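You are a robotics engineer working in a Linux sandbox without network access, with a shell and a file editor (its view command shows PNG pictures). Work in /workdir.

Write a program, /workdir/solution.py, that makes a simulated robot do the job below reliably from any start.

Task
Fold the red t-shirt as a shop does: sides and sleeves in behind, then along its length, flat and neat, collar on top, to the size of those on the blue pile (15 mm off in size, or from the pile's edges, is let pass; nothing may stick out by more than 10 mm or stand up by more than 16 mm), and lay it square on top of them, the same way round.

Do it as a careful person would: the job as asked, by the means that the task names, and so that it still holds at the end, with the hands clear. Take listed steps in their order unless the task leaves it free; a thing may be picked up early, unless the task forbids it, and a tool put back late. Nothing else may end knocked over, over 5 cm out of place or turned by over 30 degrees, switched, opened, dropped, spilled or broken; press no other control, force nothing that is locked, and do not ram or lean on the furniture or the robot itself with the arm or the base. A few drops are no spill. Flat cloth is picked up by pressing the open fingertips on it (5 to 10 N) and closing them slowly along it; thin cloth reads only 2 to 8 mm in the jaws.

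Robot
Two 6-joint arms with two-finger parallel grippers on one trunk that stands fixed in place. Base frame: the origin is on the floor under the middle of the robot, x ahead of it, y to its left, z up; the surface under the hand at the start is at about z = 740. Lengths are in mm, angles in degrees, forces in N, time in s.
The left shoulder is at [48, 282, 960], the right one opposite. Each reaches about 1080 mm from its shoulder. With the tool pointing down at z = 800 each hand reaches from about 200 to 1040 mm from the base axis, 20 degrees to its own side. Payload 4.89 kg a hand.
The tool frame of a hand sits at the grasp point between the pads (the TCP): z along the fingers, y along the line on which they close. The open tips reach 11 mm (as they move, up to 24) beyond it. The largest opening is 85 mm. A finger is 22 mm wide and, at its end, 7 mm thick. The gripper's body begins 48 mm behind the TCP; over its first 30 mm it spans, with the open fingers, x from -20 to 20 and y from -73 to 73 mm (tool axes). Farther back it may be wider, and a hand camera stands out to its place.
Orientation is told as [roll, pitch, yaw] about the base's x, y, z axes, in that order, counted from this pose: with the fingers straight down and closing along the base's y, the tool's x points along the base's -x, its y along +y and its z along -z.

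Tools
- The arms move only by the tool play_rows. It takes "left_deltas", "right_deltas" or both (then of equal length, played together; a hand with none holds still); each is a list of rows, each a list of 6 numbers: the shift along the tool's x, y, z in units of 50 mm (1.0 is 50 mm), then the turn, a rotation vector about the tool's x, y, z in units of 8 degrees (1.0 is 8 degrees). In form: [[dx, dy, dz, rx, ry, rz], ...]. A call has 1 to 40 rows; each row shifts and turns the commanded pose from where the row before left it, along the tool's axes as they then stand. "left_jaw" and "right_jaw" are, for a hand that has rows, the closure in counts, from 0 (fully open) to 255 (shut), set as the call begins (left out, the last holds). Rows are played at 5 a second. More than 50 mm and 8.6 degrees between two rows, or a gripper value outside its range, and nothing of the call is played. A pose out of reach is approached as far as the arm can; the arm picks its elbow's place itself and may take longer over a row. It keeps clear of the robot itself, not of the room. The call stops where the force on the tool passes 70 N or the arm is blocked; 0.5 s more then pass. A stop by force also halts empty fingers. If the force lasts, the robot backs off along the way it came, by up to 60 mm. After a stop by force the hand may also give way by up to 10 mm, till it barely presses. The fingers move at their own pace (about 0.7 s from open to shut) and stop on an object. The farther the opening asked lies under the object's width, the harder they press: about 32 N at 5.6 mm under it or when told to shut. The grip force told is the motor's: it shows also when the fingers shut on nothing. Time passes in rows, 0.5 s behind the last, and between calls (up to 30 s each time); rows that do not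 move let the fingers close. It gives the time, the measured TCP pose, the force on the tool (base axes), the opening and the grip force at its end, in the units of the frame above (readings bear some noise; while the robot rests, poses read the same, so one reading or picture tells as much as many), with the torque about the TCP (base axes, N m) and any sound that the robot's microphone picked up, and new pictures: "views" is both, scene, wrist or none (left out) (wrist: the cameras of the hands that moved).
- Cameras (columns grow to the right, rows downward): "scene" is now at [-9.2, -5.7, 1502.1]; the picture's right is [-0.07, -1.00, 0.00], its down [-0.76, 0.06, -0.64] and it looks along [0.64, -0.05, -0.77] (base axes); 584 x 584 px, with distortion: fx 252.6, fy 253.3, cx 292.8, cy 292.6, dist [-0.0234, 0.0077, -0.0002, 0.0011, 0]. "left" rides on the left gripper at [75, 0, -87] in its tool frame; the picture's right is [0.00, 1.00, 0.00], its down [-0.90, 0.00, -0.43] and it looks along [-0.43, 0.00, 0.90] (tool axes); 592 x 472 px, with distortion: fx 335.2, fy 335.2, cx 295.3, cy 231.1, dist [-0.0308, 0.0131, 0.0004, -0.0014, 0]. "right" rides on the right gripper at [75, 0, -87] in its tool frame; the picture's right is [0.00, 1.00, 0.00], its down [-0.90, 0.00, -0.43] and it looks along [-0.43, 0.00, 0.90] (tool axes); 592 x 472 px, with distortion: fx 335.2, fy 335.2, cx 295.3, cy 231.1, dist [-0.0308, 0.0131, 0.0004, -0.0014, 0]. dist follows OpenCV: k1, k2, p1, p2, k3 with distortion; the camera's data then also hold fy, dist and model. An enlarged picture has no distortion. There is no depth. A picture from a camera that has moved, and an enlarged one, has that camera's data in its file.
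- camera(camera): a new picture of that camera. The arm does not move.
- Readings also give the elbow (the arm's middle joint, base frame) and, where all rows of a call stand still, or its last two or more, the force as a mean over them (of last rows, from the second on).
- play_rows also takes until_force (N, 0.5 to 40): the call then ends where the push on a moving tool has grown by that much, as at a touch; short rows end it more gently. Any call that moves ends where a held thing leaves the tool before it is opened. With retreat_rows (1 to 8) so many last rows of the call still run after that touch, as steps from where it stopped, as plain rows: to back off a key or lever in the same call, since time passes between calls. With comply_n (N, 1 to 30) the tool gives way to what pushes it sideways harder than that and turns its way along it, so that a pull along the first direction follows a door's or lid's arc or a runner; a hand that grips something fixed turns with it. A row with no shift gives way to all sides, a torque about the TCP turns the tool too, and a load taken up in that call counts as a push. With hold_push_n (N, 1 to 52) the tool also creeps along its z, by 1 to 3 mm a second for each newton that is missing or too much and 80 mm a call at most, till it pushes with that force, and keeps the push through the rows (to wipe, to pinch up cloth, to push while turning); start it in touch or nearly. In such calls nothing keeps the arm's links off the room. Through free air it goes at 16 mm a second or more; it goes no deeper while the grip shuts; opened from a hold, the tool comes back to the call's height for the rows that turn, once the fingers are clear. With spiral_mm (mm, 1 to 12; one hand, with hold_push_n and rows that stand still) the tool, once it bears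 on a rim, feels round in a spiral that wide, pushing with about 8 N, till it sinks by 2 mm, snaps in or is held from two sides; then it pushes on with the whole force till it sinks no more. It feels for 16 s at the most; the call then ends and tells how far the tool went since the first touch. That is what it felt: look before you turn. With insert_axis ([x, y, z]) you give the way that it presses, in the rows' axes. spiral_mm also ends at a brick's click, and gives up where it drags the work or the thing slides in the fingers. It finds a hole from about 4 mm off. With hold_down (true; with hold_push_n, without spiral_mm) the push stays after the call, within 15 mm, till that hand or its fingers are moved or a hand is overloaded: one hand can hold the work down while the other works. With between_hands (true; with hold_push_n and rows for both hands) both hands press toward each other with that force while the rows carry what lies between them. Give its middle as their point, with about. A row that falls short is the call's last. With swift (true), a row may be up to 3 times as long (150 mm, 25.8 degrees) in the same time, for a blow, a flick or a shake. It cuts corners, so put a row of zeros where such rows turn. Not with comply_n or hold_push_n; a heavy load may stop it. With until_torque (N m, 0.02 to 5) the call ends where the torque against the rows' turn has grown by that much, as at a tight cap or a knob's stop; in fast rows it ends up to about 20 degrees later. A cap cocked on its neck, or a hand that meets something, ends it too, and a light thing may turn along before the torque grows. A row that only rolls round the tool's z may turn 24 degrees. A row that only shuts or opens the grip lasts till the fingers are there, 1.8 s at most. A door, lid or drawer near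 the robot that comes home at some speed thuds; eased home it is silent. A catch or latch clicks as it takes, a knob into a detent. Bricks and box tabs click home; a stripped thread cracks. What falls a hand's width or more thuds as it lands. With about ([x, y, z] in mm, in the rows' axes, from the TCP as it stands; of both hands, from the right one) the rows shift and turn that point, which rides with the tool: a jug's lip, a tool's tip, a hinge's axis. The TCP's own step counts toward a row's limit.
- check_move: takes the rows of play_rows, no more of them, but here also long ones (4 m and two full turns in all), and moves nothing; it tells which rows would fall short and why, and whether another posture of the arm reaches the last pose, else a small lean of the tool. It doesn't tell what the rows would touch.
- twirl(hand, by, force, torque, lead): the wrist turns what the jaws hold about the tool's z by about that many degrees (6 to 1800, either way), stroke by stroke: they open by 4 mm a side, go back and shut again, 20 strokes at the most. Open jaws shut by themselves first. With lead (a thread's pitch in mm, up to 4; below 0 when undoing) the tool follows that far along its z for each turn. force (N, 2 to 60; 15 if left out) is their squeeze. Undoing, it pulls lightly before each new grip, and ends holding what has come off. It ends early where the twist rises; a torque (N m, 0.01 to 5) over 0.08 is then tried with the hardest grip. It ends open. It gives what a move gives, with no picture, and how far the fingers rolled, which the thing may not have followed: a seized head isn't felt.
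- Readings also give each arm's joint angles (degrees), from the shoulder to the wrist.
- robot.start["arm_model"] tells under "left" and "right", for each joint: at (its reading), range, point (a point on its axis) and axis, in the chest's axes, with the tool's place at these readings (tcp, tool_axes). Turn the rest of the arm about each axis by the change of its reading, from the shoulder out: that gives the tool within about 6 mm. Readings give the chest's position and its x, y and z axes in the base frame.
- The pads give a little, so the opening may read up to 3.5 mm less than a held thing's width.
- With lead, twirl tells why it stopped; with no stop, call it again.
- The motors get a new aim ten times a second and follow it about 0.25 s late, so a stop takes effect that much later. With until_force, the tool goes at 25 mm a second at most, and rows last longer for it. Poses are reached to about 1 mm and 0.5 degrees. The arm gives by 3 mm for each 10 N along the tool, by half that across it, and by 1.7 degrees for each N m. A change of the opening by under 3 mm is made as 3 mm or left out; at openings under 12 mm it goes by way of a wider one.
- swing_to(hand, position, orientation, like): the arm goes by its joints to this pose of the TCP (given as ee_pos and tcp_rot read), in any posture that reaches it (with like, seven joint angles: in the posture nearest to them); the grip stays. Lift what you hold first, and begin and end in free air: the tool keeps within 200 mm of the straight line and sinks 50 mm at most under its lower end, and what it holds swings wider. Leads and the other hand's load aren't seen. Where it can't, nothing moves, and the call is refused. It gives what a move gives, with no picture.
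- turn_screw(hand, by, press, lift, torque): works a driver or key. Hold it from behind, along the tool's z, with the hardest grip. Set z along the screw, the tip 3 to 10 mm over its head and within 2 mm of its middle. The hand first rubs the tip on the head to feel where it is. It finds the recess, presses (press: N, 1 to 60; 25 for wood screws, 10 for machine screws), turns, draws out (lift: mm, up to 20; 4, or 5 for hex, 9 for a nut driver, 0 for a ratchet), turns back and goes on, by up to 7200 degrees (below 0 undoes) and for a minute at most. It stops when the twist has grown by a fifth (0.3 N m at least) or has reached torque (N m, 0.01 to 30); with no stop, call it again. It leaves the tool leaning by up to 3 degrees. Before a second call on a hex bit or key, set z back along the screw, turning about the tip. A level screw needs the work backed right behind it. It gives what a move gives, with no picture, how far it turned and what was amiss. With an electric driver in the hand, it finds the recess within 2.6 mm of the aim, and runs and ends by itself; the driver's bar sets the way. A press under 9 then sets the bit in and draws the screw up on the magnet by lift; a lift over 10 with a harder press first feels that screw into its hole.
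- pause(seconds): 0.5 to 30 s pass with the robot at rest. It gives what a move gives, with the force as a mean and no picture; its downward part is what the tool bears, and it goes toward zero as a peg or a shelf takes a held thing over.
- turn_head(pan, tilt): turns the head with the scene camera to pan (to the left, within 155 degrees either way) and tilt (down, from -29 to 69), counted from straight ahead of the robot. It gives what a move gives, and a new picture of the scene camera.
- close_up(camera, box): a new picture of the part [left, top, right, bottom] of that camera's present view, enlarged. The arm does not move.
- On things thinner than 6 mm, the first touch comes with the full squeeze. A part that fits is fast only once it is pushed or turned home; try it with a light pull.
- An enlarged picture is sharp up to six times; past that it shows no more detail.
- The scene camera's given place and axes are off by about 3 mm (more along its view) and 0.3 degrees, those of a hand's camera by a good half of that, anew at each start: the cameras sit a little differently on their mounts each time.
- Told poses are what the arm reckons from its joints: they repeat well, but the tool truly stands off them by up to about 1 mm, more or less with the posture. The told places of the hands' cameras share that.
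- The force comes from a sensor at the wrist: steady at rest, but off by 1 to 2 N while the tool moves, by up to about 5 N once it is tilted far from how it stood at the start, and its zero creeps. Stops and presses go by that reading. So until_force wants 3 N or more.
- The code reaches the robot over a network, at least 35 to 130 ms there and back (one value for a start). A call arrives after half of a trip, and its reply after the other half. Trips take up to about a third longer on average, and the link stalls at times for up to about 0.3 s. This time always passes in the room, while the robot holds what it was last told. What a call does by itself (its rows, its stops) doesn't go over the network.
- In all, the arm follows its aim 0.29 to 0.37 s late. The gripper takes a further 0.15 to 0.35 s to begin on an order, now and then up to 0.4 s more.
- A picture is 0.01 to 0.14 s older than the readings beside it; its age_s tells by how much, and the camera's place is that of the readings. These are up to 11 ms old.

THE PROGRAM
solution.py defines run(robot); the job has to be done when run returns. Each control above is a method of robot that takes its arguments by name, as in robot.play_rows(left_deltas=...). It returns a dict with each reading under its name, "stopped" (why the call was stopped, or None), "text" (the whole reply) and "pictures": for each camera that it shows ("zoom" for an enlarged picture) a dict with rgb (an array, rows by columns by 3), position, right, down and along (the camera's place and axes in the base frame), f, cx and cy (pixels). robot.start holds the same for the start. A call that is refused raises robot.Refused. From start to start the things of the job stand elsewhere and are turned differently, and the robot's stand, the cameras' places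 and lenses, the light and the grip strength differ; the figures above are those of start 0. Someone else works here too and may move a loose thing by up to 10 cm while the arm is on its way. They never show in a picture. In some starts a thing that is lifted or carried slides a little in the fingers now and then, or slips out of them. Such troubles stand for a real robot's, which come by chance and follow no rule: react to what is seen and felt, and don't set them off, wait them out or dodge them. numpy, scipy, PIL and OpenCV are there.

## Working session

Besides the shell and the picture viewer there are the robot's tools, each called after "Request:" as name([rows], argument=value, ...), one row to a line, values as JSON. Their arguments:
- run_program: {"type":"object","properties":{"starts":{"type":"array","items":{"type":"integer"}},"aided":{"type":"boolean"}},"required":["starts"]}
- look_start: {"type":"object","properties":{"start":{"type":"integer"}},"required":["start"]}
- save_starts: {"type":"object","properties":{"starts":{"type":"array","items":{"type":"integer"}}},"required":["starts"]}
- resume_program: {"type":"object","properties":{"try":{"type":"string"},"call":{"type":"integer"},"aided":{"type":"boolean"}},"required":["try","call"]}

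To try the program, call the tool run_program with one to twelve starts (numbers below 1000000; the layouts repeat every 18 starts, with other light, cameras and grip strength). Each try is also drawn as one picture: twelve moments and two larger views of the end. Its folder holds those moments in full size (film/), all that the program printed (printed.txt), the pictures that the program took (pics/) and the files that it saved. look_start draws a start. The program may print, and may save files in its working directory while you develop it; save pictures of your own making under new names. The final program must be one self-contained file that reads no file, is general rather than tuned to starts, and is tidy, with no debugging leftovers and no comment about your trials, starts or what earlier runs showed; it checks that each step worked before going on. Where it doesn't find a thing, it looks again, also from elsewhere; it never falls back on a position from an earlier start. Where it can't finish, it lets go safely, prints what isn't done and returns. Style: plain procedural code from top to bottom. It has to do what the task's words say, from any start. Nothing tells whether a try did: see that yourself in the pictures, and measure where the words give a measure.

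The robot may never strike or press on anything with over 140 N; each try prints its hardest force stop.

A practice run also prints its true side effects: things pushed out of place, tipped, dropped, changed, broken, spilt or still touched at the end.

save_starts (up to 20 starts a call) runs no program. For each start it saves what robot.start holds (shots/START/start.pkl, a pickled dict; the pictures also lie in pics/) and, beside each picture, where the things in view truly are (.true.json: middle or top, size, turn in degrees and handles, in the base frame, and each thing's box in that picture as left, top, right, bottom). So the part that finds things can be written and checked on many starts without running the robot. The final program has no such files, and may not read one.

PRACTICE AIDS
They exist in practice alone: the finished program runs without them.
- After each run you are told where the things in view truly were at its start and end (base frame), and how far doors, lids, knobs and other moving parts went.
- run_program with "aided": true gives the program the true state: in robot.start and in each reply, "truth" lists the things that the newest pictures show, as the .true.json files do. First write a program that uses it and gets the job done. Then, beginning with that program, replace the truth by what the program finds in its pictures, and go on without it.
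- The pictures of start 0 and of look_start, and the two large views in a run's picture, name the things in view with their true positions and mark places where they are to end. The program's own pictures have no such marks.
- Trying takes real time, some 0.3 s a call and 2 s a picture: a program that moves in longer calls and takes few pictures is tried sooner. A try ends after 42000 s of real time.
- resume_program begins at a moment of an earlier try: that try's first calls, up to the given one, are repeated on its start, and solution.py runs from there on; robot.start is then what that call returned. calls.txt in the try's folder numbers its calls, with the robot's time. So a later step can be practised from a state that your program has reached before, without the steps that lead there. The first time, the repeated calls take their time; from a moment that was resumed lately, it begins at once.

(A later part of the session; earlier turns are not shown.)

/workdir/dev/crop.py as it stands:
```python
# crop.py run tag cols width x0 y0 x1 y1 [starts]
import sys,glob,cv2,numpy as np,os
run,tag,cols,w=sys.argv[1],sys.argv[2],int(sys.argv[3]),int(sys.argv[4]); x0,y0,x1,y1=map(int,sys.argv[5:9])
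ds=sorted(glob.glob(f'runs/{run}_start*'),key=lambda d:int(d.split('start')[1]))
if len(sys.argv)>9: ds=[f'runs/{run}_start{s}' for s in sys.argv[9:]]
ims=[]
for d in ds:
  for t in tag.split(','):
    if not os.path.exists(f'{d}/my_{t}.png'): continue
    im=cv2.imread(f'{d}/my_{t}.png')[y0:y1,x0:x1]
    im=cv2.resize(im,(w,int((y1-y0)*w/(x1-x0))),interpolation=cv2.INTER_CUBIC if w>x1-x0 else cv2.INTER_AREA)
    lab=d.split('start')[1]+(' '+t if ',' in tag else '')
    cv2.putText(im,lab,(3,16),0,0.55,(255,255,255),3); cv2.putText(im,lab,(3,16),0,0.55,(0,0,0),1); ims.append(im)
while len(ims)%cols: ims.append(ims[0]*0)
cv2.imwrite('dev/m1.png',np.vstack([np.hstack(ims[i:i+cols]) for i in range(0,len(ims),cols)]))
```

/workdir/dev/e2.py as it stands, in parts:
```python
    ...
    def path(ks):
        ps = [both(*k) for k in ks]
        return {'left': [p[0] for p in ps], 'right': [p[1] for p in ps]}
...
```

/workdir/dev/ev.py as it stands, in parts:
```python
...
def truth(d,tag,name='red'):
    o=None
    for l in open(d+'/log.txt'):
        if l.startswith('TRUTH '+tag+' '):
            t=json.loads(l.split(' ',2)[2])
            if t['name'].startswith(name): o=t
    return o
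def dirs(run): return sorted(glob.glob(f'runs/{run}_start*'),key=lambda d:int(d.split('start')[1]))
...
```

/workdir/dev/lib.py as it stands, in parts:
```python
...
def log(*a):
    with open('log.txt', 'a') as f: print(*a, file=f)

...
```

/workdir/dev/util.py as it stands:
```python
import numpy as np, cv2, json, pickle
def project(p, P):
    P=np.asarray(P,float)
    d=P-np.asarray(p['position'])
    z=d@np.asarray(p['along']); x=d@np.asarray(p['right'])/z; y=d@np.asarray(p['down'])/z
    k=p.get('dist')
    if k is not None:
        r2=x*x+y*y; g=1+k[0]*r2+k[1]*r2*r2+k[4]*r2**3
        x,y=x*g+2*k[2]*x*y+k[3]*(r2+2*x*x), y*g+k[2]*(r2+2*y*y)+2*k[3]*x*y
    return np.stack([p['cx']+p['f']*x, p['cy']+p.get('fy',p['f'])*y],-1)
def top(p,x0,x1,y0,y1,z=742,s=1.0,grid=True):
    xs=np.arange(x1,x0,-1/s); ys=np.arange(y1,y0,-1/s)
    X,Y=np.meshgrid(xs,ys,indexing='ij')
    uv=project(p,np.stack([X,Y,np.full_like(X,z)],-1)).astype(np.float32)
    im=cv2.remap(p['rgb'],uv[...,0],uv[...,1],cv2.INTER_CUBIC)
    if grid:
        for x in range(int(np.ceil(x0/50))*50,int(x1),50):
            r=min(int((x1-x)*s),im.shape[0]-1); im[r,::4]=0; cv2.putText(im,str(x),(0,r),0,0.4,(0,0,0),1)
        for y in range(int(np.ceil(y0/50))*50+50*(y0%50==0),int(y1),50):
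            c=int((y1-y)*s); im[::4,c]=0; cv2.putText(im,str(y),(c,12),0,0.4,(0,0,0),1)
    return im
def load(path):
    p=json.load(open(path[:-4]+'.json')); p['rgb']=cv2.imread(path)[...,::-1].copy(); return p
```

View /workdir/dev/m0.png

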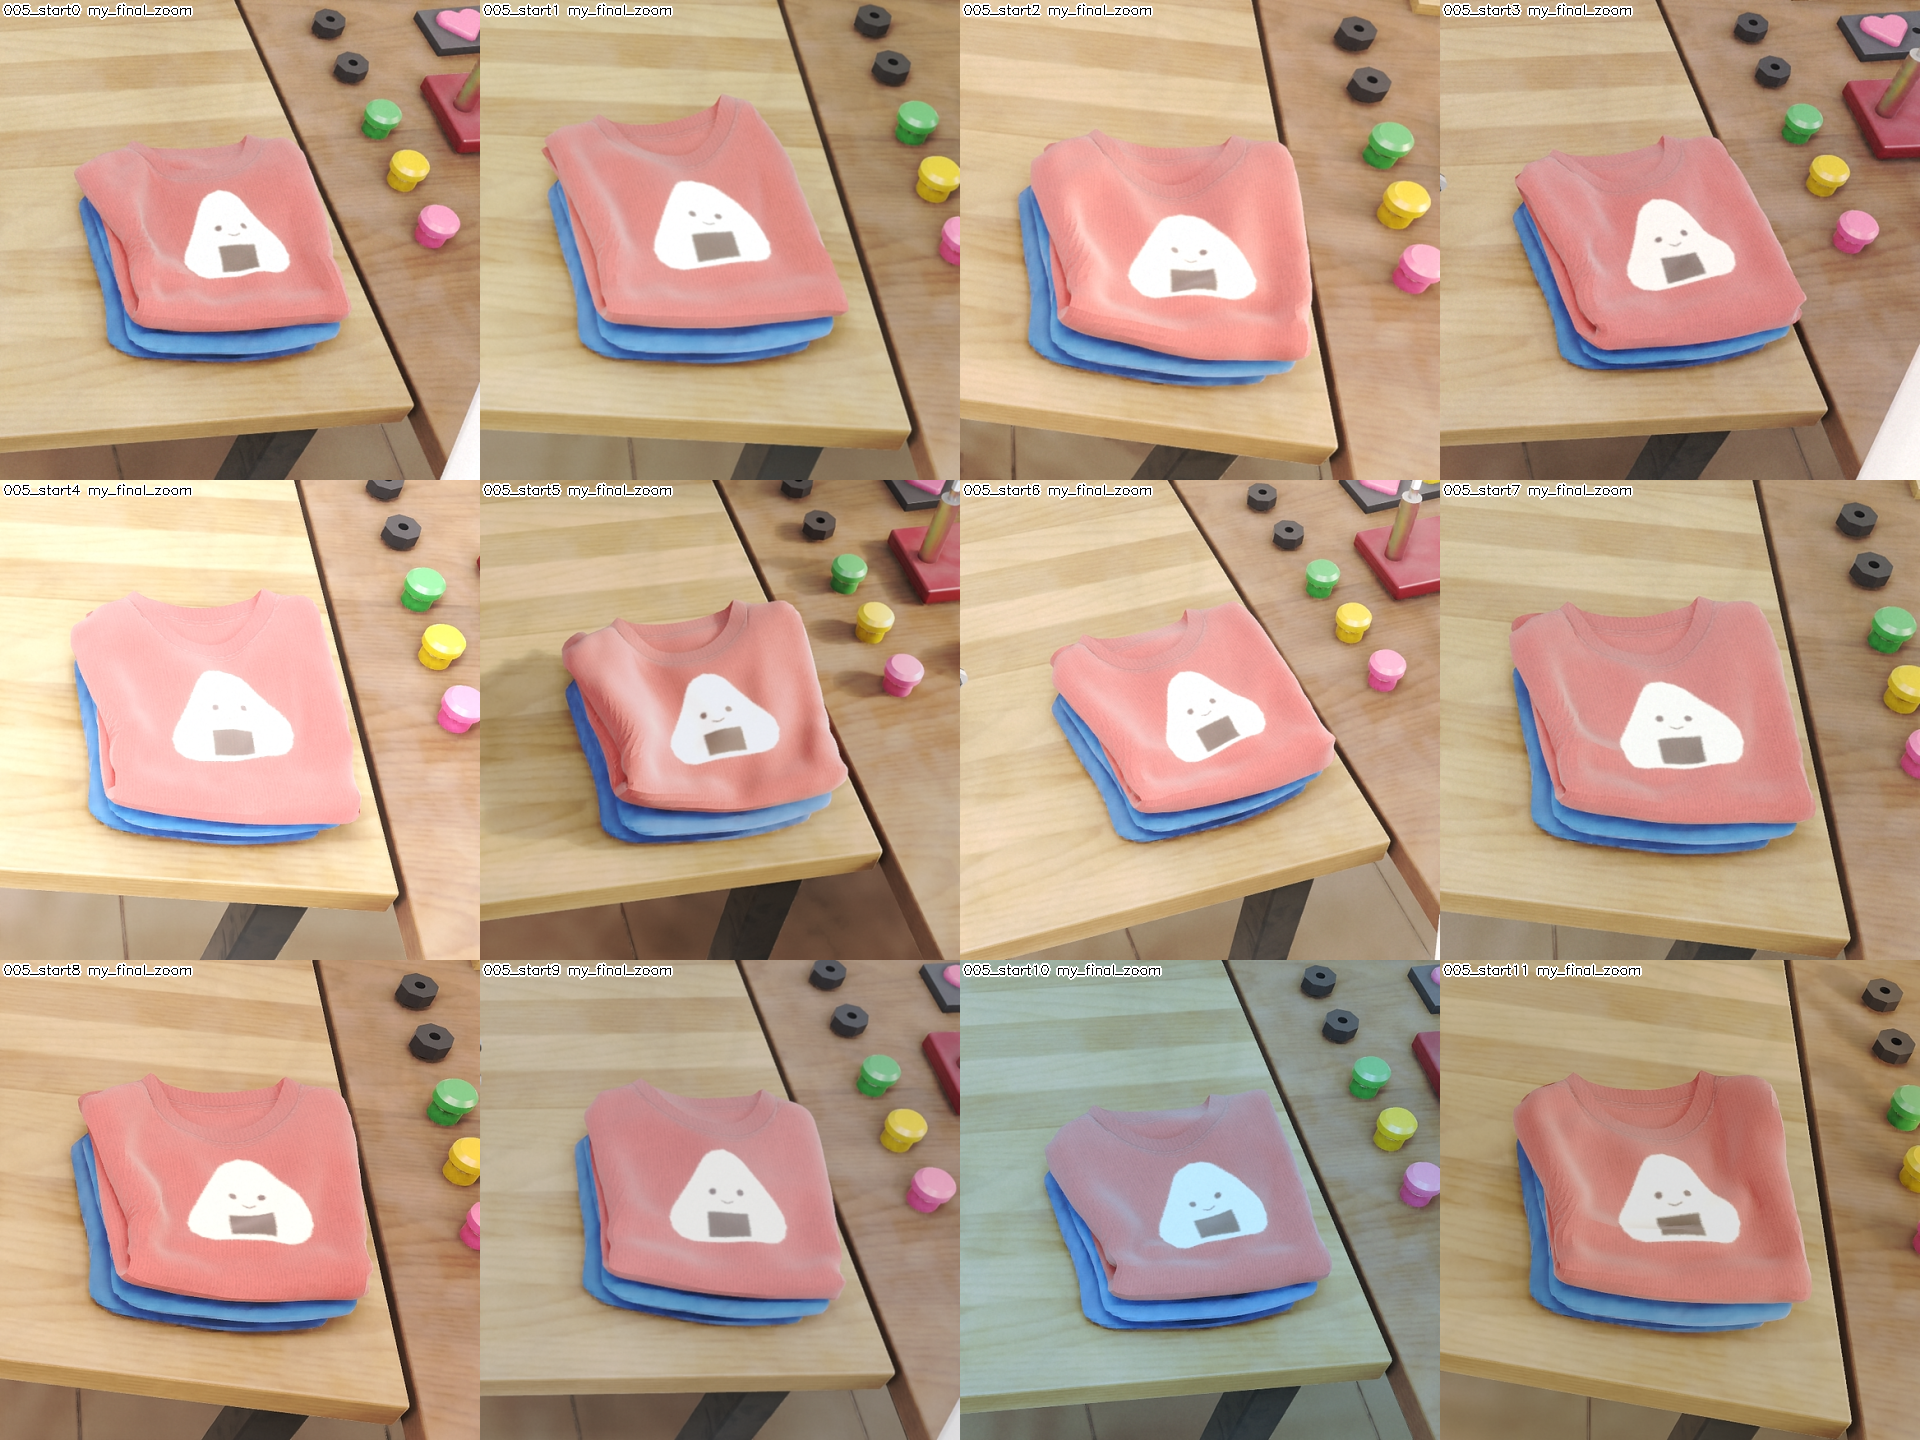

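View /workdir/runs/005_start9/my_side_left.png

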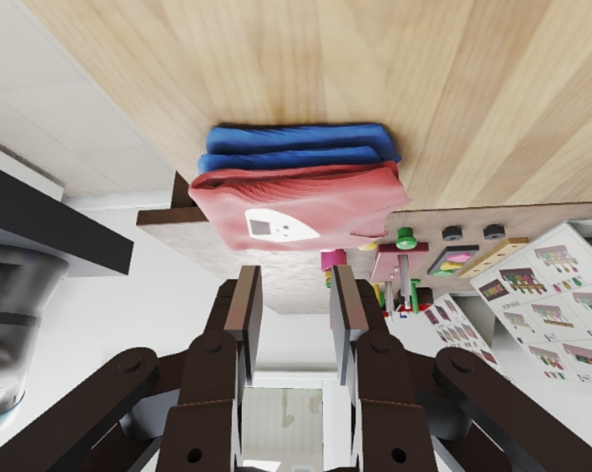

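```bash
cd /workdir; python3 - <<'E'
import cv2,numpy as np
ims=[]
for s in range(12):
    im=cv2.imread(f'runs/005_start{s}/my_side_left.png')[110:265,170:430][::-1,::-1]
    im=cv2.resize(im,None,fx=2.2,fy=2.2,interpolation=cv2.INTER_CUBIC)
    cv2.putText(im,str(s),(3,18),0,0.6,(0,0,0),2); ims.append(im)
cv2.imwrite('dev/m1.png',np.vstack([np.hstack(ims[i:i+3]) for i in range(0,12,3)]))
E
```

```text
(no output)
```

View /workdir/dev/m1.png

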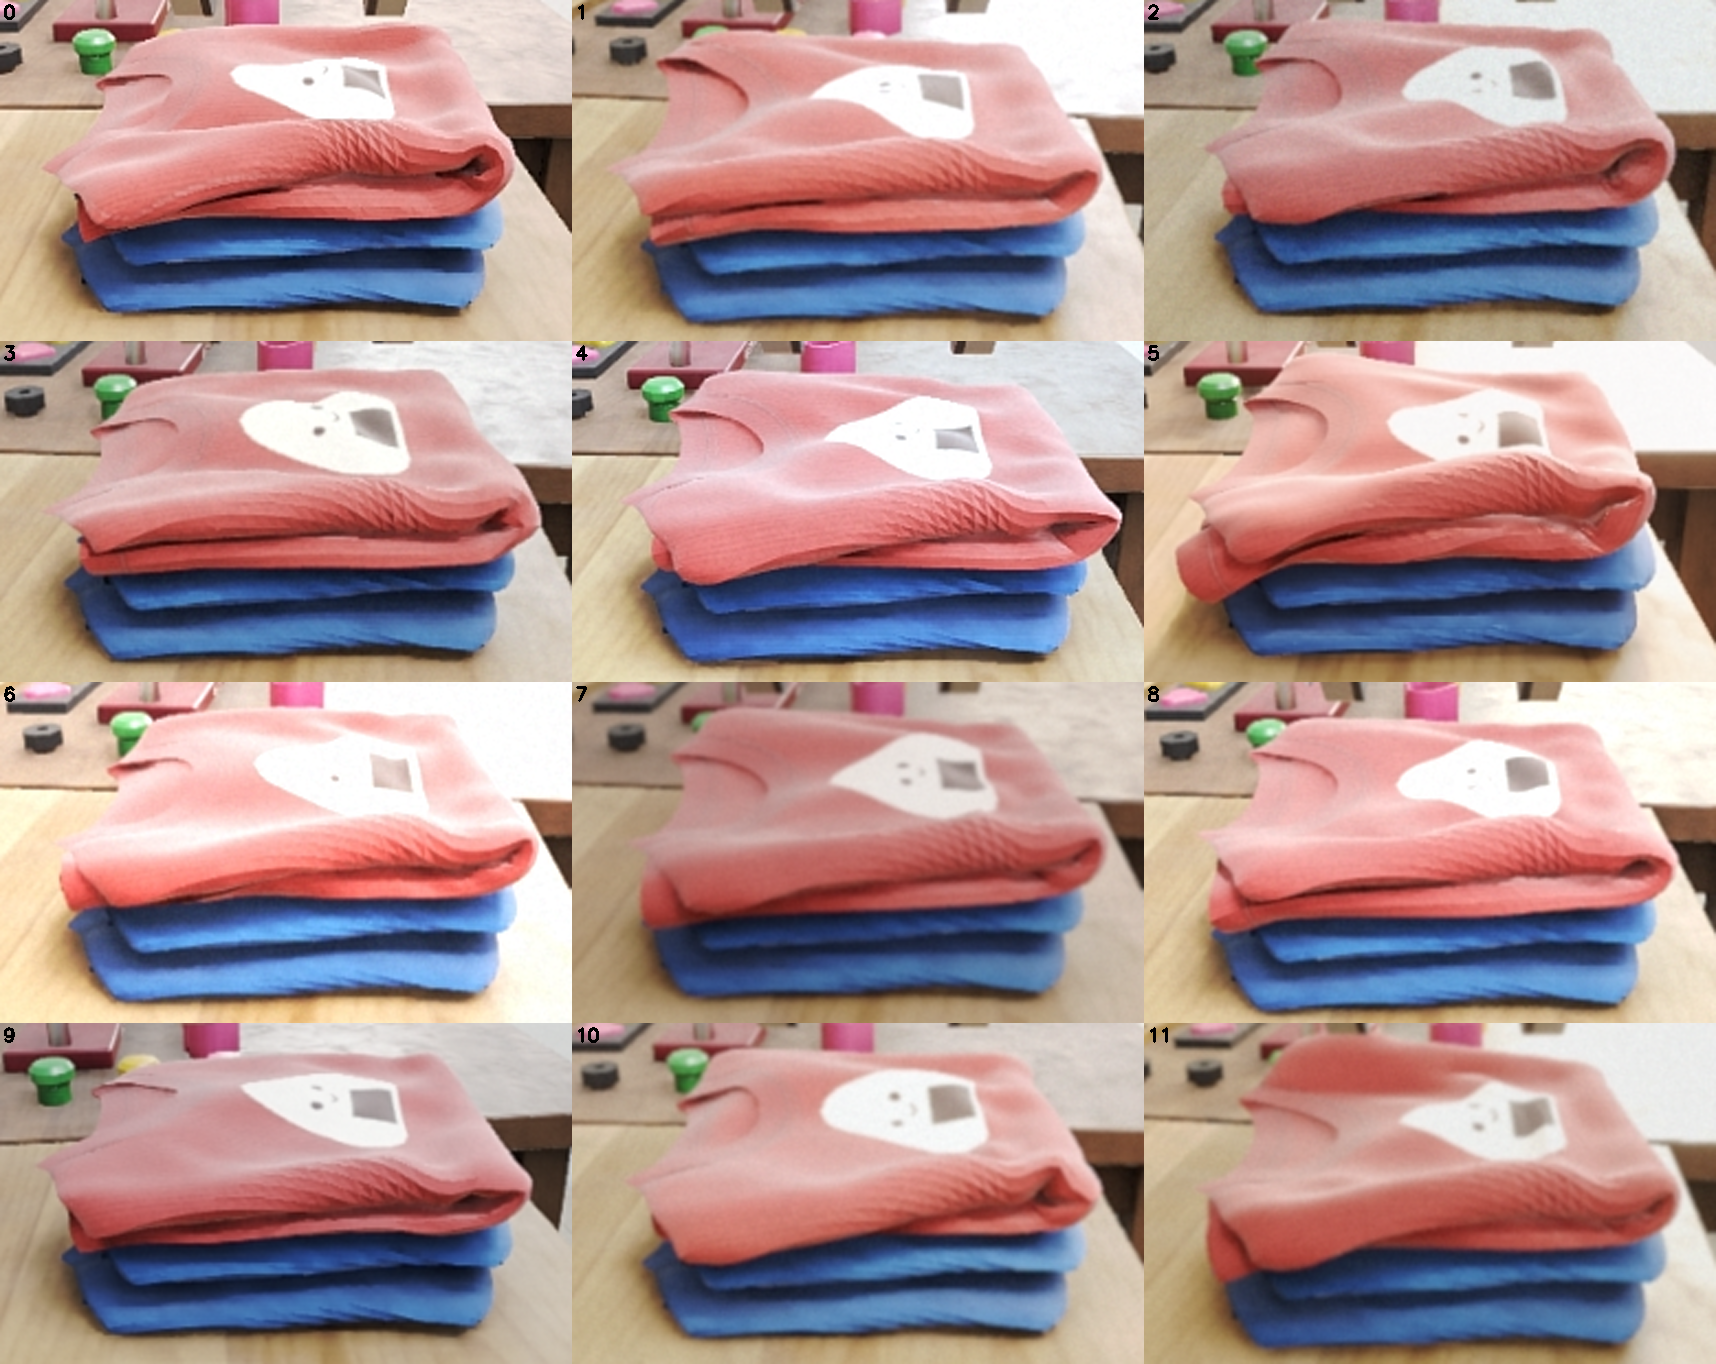

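```bash
cd /workdir; python3 dev/crop.py 005 flap_zoom 4 470 60 90 430 370; cp dev/m1.png dev/m0.png; python3 dev/crop.py 005 upright_left,strip_left 6 320 0 0 592 330; grep -h "TRUTH strip.*red" runs/005_start{0,1,2,3,4,5,6,7,8,9,10,11}/log.txt | grep -o '"top_z": [0-9.]*' | awk 'NR%2==0' | tr '\n' ' '
```

```text
"top_z": 760.0 "top_z": 763.0 "top_z": 760.0 "top_z": 760.0 "top_z": 762.0 "top_z": 760.0 "top_z": 760.0 "top_z": 760.0 "top_z": 760.0 "top_z": 760.0 "top_z": 760.0 "top_z": 761.0 
```

View /workdir/dev/m0.png

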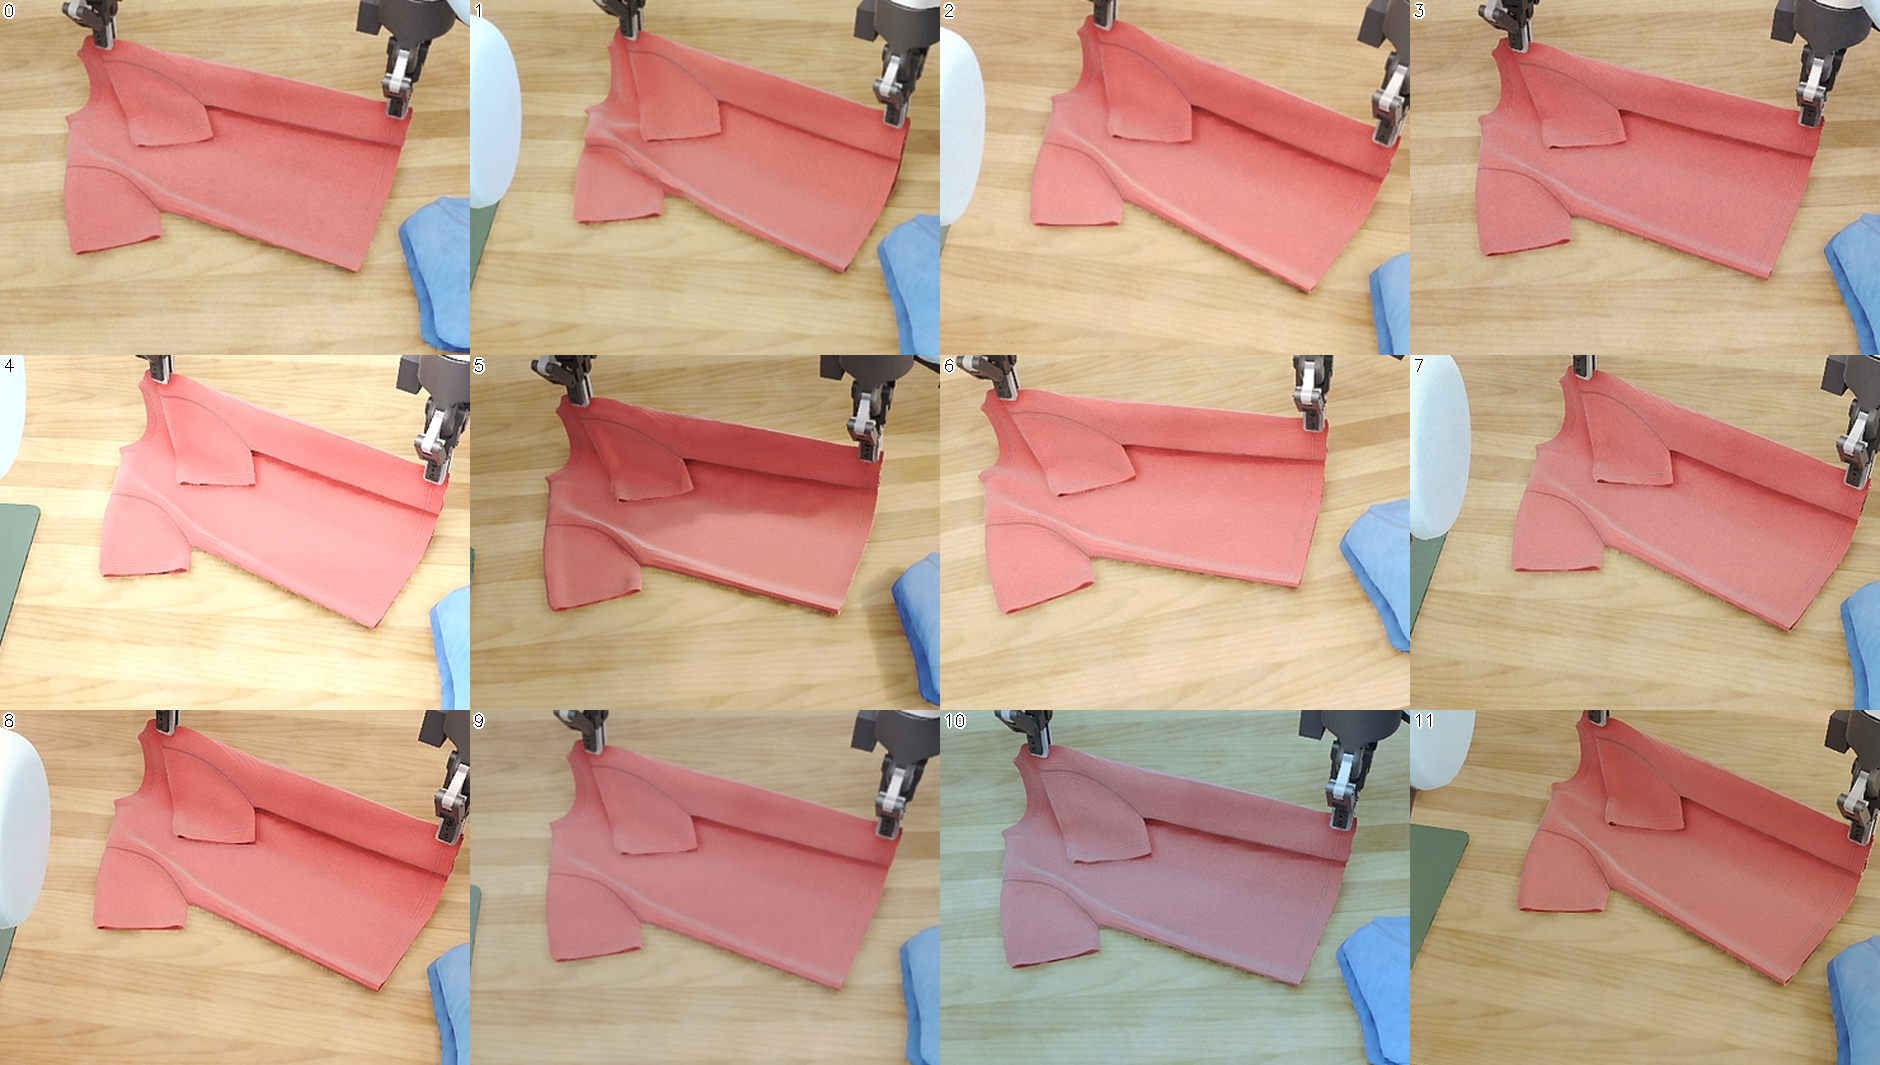

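View /workdir/dev/m1.png

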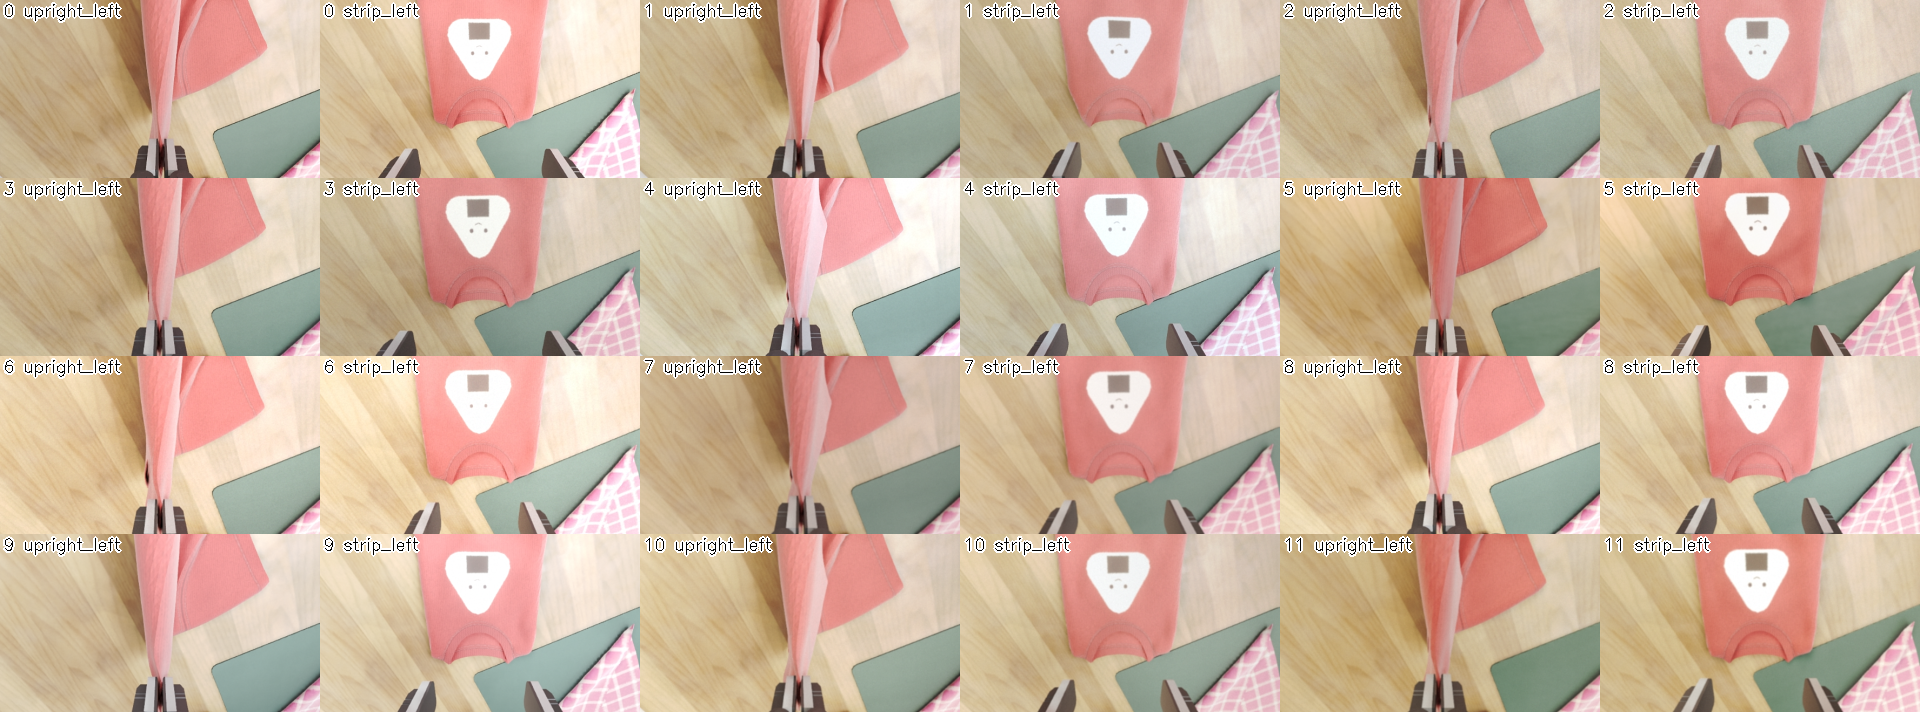

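```bash
cd /workdir; cat > dev/t2.py <<'E'
import sys,glob,json; sys.path.insert(0,'dev')
from util import *
from ev import truth,dirs
g={}; exec(open('dev/lib.py').read()+open('dev/see.py').read(),g)
for d in dirs(sys.argv[1]):
    s=int(d.split('start')[1])
    t=[o for o in json.load(open(f'shots/{s%18}/pics/000_scene.true.json'))['things'] if o['name'].startswith('red t')][0]
    x0,c=t['own_corners'][0][0],t['neck'][1]
    D,N=g['frame'](65); C=np.array([x0+150,c+72,740])
    pts=np.vstack([g['outline'](load(f'{d}/my_strip_{k}.png'),'red',746) for k in ('left','right')])
    C2,th,W,L,tp=g['fit_strip'](pts,C-17*N,65)
    D2,N2=g['frame'](th)
    u,v=(pts-C2[:2])@D2[:2],(pts-C2[:2])@N2[:2]
    e=lambda a,b,sg: np.median(v[(u>a)&(u<b)&(sg*v>55)])
    f,st=truth(d,'flap'),truth(d,'strip')
    lat=lambda p:(np.array(p)-C)@N+90
    print(s,'W %.0f'%W,'edges hem %.0f %.0f mid %.0f %.0f top %.0f %.0f'%(e(-190,-150,1),e(-190,-150,-1),e(40,80,1),e(40,80,-1),e(130,160,1),e(130,160,-1)),
      'neck v %.0f'%((np.array(st['neck'])-C2)@N2),'hem corner d %.0f -> %.0f'%(lat(f['own_corners'][1]),lat(st['own_corners'][1])),'sleeve %.0f -> %.0f'%(lat(f['own_corners'][2]),lat(st['own_corners'][2])),
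      'flaps v',[int((np.array(p)-C2)@N2) for p in st['own_corners']],'centre d %.0f'%lat(C2))
E
python3 dev/t2.py 005; sed -n 1,200p runs/005_start9/log.txt | grep -v TRUTH | cut -c1-215
```

```text
0 W 168 edges hem 87 -86 mid 82 -83 top 83 -82 neck v -7 hem corner d 35 -> 52 sleeve 114 -> 136 flaps v [38, -18, 59, -48] centre d 74
1 W 168 edges hem 86 -86 mid 82 -83 top 83 -78 neck v -6 hem corner d 30 -> 41 sleeve 109 -> 128 flaps v [35, -25, 59, -45] centre d 68
2 W 169 edges hem 85 -84 mid 84 -85 top 86 -85 neck v -3 hem corner d 42 -> 55 sleeve 115 -> 132 flaps v [40, -18, 56, -45] centre d 75
3 W 171 edges hem 86 -86 mid 84 -86 top 87 -85 neck v 0 hem corner d 41 -> 54 sleeve 113 -> 130 flaps v [38, -18, 56, -44] centre d 74
4 W 170 edges hem 86 -87 mid 84 -85 top 88 -85 neck v 2 hem corner d 38 -> 50 sleeve 110 -> 124 flaps v [41, -19, 55, -42] centre d 69
5 W 173 edges hem 87 -86 mid 86 -87 top 88 -87 neck v -3 hem corner d 39 -> 46 sleeve 115 -> 124 flaps v [38, -26, 49, -45] centre d 74
6 W 172 edges hem 85 -86 mid 85 -86 top 87 -86 neck v -2 hem corner d 41 -> 53 sleeve 111 -> 126 flaps v [38, -19, 52, -46] centre d 73
7 W 171 edges hem 86 -85 mid 85 -85 top 87 -86 neck v -2 hem corner d 39 -> 52 sleeve 117 -> 129 flaps v [41, -19, 52, -44] centre d 74
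8 W 167 edges hem 85 -85 mid 81 -83 top 85 -83 neck v -3 hem corner d 42 -> 56 sleeve 116 -> 136 flaps v [37, -18, 60, -45] centre d 75
9 W 169 edges hem 87 -85 mid 83 -84 top 85 -83 neck v -5 hem corner d 40 -> 57 sleeve 118 -> 137 flaps v [39, -17, 60, -47] centre d 76
10 W 169 edges hem 85 -84 mid 83 -84 top 85 -84 neck v -3 hem corner d 40 -> 57 sleeve 112 -> 130 flaps v [35, -18, 54, -47] centre d 75
11 W 171 edges hem 85 -86 mid 84 -87 top 88 -85 neck v 1 hem corner d 40 -> 54 sleeve 116 -> 130 flaps v [35, -22, 56, -44] centre d 75
variant 9 (25, 62, 15, 0, 0, 'wipe')
survey     t=2.2 real=8 stop=None l [657.5, 64.8, 994.4] [0.0, -4.9, 0.1] F[0.7, 0.6, -0.4] o33.7 | r [559.8, -340.3, 1064.3] [0.1, 8.2, 0.0] F[0.4, 0.1, 0.0] o34.3
hover1     t=4.4 real=15 stop=None l [746.2, 4.1, 923.6] [-0.2, -10.1, -0.2] F[0.1, 0.8, -0.9] o33.7 | r [445.4, -45.1, 933.7] [-0.1, -0.2, -0.1] F[0.1, 0.3, 0.9] o34.3
go         t=6.0 real=37 stop=None l [764.7, 27.3, 770.9] [0.3, 0.2, 0.1] F[1.1, -0.4, -0.2] o33.7 | r [426.1, 26.0, 771.4] [0.0, -0.1, -0.1] F[-0.5, 0.2, -0.1] o34.3
still      t=7.6 real=113 stop=None l [764.3, 26.9, 765.0] [0.2, 0.1, 0.0] F[-1.9, 1.7, 9.3] o34.3 | r [426.4, 26.6, 765.5] [0.1, -0.2, -0.1] F[-1.3, -0.3, 9.2] o34.3
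pinch1     t=9.4 real=243 stop=None l [764.9, 26.6, 766.2] [0.0, 0.0, 0.0] F[-0.4, 0.0, 7.4] o3.5 | r [427.1, 26.5, 766.7] [0.2, 0.1, -0.1] F[0.7, 1.2, 7.5] o4.0
lift1      t=10.6 real=344 stop=None l [766.1, 26.6, 810.3] [0.2, 0.1, 0.0] F[-0.9, 0.3, -0.4] o3.5 | r [423.5, 25.3, 811.2] [-0.3, -0.3, 0.2] F[1.0, 0.7, -0.3] o4.0
hang1      t=13.8 real=521 stop=None l [554.3, 184.2, 1088.9] [-0.3, 0.0, 64.9] F[0.7, -0.6, -0.6] o3.3 | r [411.6, -124.9, 1088.8] [0.3, -0.1, 64.9] F[-0.2, 1.7, 0.1] o4.0
flap       t=17.4 real=692 stop=None l [808.2, 68.9, 858.2] [0.2, 0.0, 65.3] F[-0.2, 0.3, 0.3] o3.3 | r [664.8, -242.9, 858.9] [-0.2, 0.2, 65.3] F[-0.6, 1.2, 0.4] o4.0
offsets hem, sleeve -19.78348070611699 -23.060765210996763 along -191.9442758948119 107.23991402180883
upright    t=19.1 real=763 stop=None l [728.0, 104.6, 921.9] [0.0, -0.2, 64.7] F[0.5, 0.3, 0.0] o3.3 | r [584.4, -205.4, 922.9] [0.2, -0.1, 64.9] F[-0.1, 0.7, -0.1] o4.0
laid1      t=22.4 real=895 stop=None l [559.9, 182.1, 771.2] [-35.1, 0.1, 65.2] F[1.3, 0.7, -0.3] o3.3 | r [415.8, -126.5, 770.7] [-35.1, -0.2, 64.9] F[-1.6, -0.1, 0.6] o3.5
still      t=23.8 real=946 stop=None l [559.8, 182.2, 771.1] [-35.1, 0.1, 65.2] F[1.5, 1.3, -0.6] o20.5 | r [415.7, -126.3, 770.6] [-35.1, -0.2, 65.0] F[-2.1, -0.3, 0.6] o19.6
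go         t=26.1 real=977 stop=None l [631.9, 125.3, 933.7] [0.2, 0.1, 65.1] F[0.6, -0.3, -0.7] o20.5 | r [529.8, -91.8, 933.7] [0.1, 0.2, 65.0] F[-0.9, 0.1, -0.2] o19.6
strip      t=27.7 real=984 stop=None l [631.8, 125.5, 933.7] [0.3, 0.1, 65.1] F[0.5, -0.1, -0.9] o62.0 | r [529.7, -91.6, 933.8] [0.1, 0.2, 65.0] F[-0.7, 0.1, -0.2] o62.7
strip 0.8193374806958301 0.5063891527530794 65.58134175847947 168.66024290723158 395.3847550861592 -4.747124751850672
go         t=31.1 real=998 stop=None l [532.9, 131.2, 913.2] [0.0, -0.2, -24.4] F[0.9, 0.1, -0.5] o62.0 | r [622.3, -107.7, 914.2] [0.1, -0.1, 155.6] F[-0.7, -0.1, 0.5] o62.7
hover2     t=32.5 real=1005 stop=None l [516.1, 21.5, 863.8] [0.1, -0.1, -24.3] F[0.2, 0.0, -0.5] o62.0 | r [624.6, -27.5, 863.9] [0.1, -0.1, 155.6] F[-1.2, -0.3, 0.1] o62.7
go         t=33.7 real=1025 stop=None l [518.2, 22.3, 773.7] [0.0, -0.2, -24.8] F[1.2, 0.9, -0.2] o62.0 | r [625.5, -27.4, 773.1] [-0.2, -0.5, 155.6] F[0.0, 0.2, -0.3] o62.7
press2     t=35.3 real=1108 stop=None l [517.8, 21.5, 763.5] [0.0, -0.3, -24.8] F[1.0, 0.6, 1.4] o62.0 | r [625.5, -27.2, 763.3] [-0.2, -0.4, 155.6] F[-0.7, 0.4, 2.2] o62.7
pinch2     t=38.9 real=1362 stop=None l [517.8, 21.7, 768.4] [0.0, -0.6, -24.8] F[1.5, 0.8, 7.8] o7.9 | r [625.3, -26.4, 768.8] [-0.4, -0.2, 155.7] F[0.0, 0.3, 6.2] o7.7
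lift2      t=40.1 real=1449 stop=None l [516.6, 22.8, 820.7] [-0.2, -0.1, -24.3] F[1.0, -0.4, -0.5] o7.7 | r [624.8, -27.8, 820.5] [0.1, -0.6, 155.4] F[-0.4, 0.7, -0.4] o7.7
hang2      t=41.9 real=1543 stop=None l [511.1, 22.9, 973.6] [0.2, -15.3, -24.3] F[2.1, -0.7, -0.9] o7.7 | r [630.3, -29.3, 973.4] [0.1, -15.1, 155.3] F[-1.3, 1.3, -0.9] o7.3
via        t=47.0 real=1815 stop=None l [631.0, -191.5, 976.4] [25.7, -13.9, -104.7] F[0.7, -0.8, -0.7] o7.3 | r [615.8, -321.8, 975.4] [-25.7, -13.8, 88.8] F[-1.3, 1.4, -0.3] o7.3
far        t=48.5 real=1887 stop=None l [617.9, -290.3, 976.0] [25.7, -13.8, -104.7] F[0.2, -0.3, -0.6] o7.3 | r [599.8, -420.1, 976.1] [-25.8, -13.8, 88.5] F[-1.0, 1.7, -0.2] o7.3
laid2      t=51.7 real=2103 stop=None l [431.8, -270.6, 817.4] [20.3, -0.1, -98.0] F[0.9, 0.9, -0.2] o7.7 | r [415.3, -389.4, 819.1] [-20.2, -0.5, 82.3] F[-0.5, 0.4, 0.8] o7.3
opened     t=53.2 real=2191 stop=None l [431.8, -270.7, 817.3] [20.3, -0.1, -98.0] F[1.0, 2.0, -1.1] o26.4 | r [415.2, -389.3, 818.0] [-20.2, -0.5, 82.3] F[-1.3, -0.3, 0.6] o26.4
go         t=54.8 real=2253 stop=None l [389.1, -264.3, 829.7] [8.2, -0.6, -97.9] F[1.2, 1.0, -0.9] o26.4 | r [372.2, -382.3, 830.7] [-8.0, -0.1, 82.2] F[-0.8, -0.5, 0.1] o26.4
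off        t=56.4 real=2260 stop=None l [467.2, -276.1, 955.0] [-0.1, -0.4, -98.3] F[0.3, 0.1, -0.4] o26.4 | r [450.5, -393.8, 953.8] [0.2, -0.4, 81.7] F[-0.3, 0.1, -0.3] o26.4
top        t=60.0 real=2274 stop=None l [466.6, 54.8, 1005.7] [0.0, -0.5, -98.3] F[0.4, 0.3, -0.1] o26.4 | r [560.1, -340.1, 1065.2] [-0.1, 8.1, -0.1] F[0.3, -0.1, 0.0] o26.4
side       t=62.0 real=2283 stop=None l [527.5, -126.4, 920.9] [-0.5, -44.3, -97.8] F[1.0, 1.9, 0.8] o26.4 | r [710.6, -539.2, 1064.2] [0.1, 8.2, 0.0] F[0.0, 1.0, -1.0] o26.4
```

```bash
cd /workdir; python3 dev/crop.py 005 survey_right,hover1_left,hover1_right,flap_right,upright_right,hover2_left,via_right,far_right 4 440 0 0 592 472 9 2; python3 dev/crop.py 005 survey_right 4 440 150 0 450 260 >/dev/null; cp dev/m1.png dev/m0.png;  python3 dev/crop.py 005 survey_right,hover1_left,hover1_right,flap_right,upright_right,hover2_left,via_right,far_right 4 440 0 0 592 472 9 2
```

```text
(no output)
```

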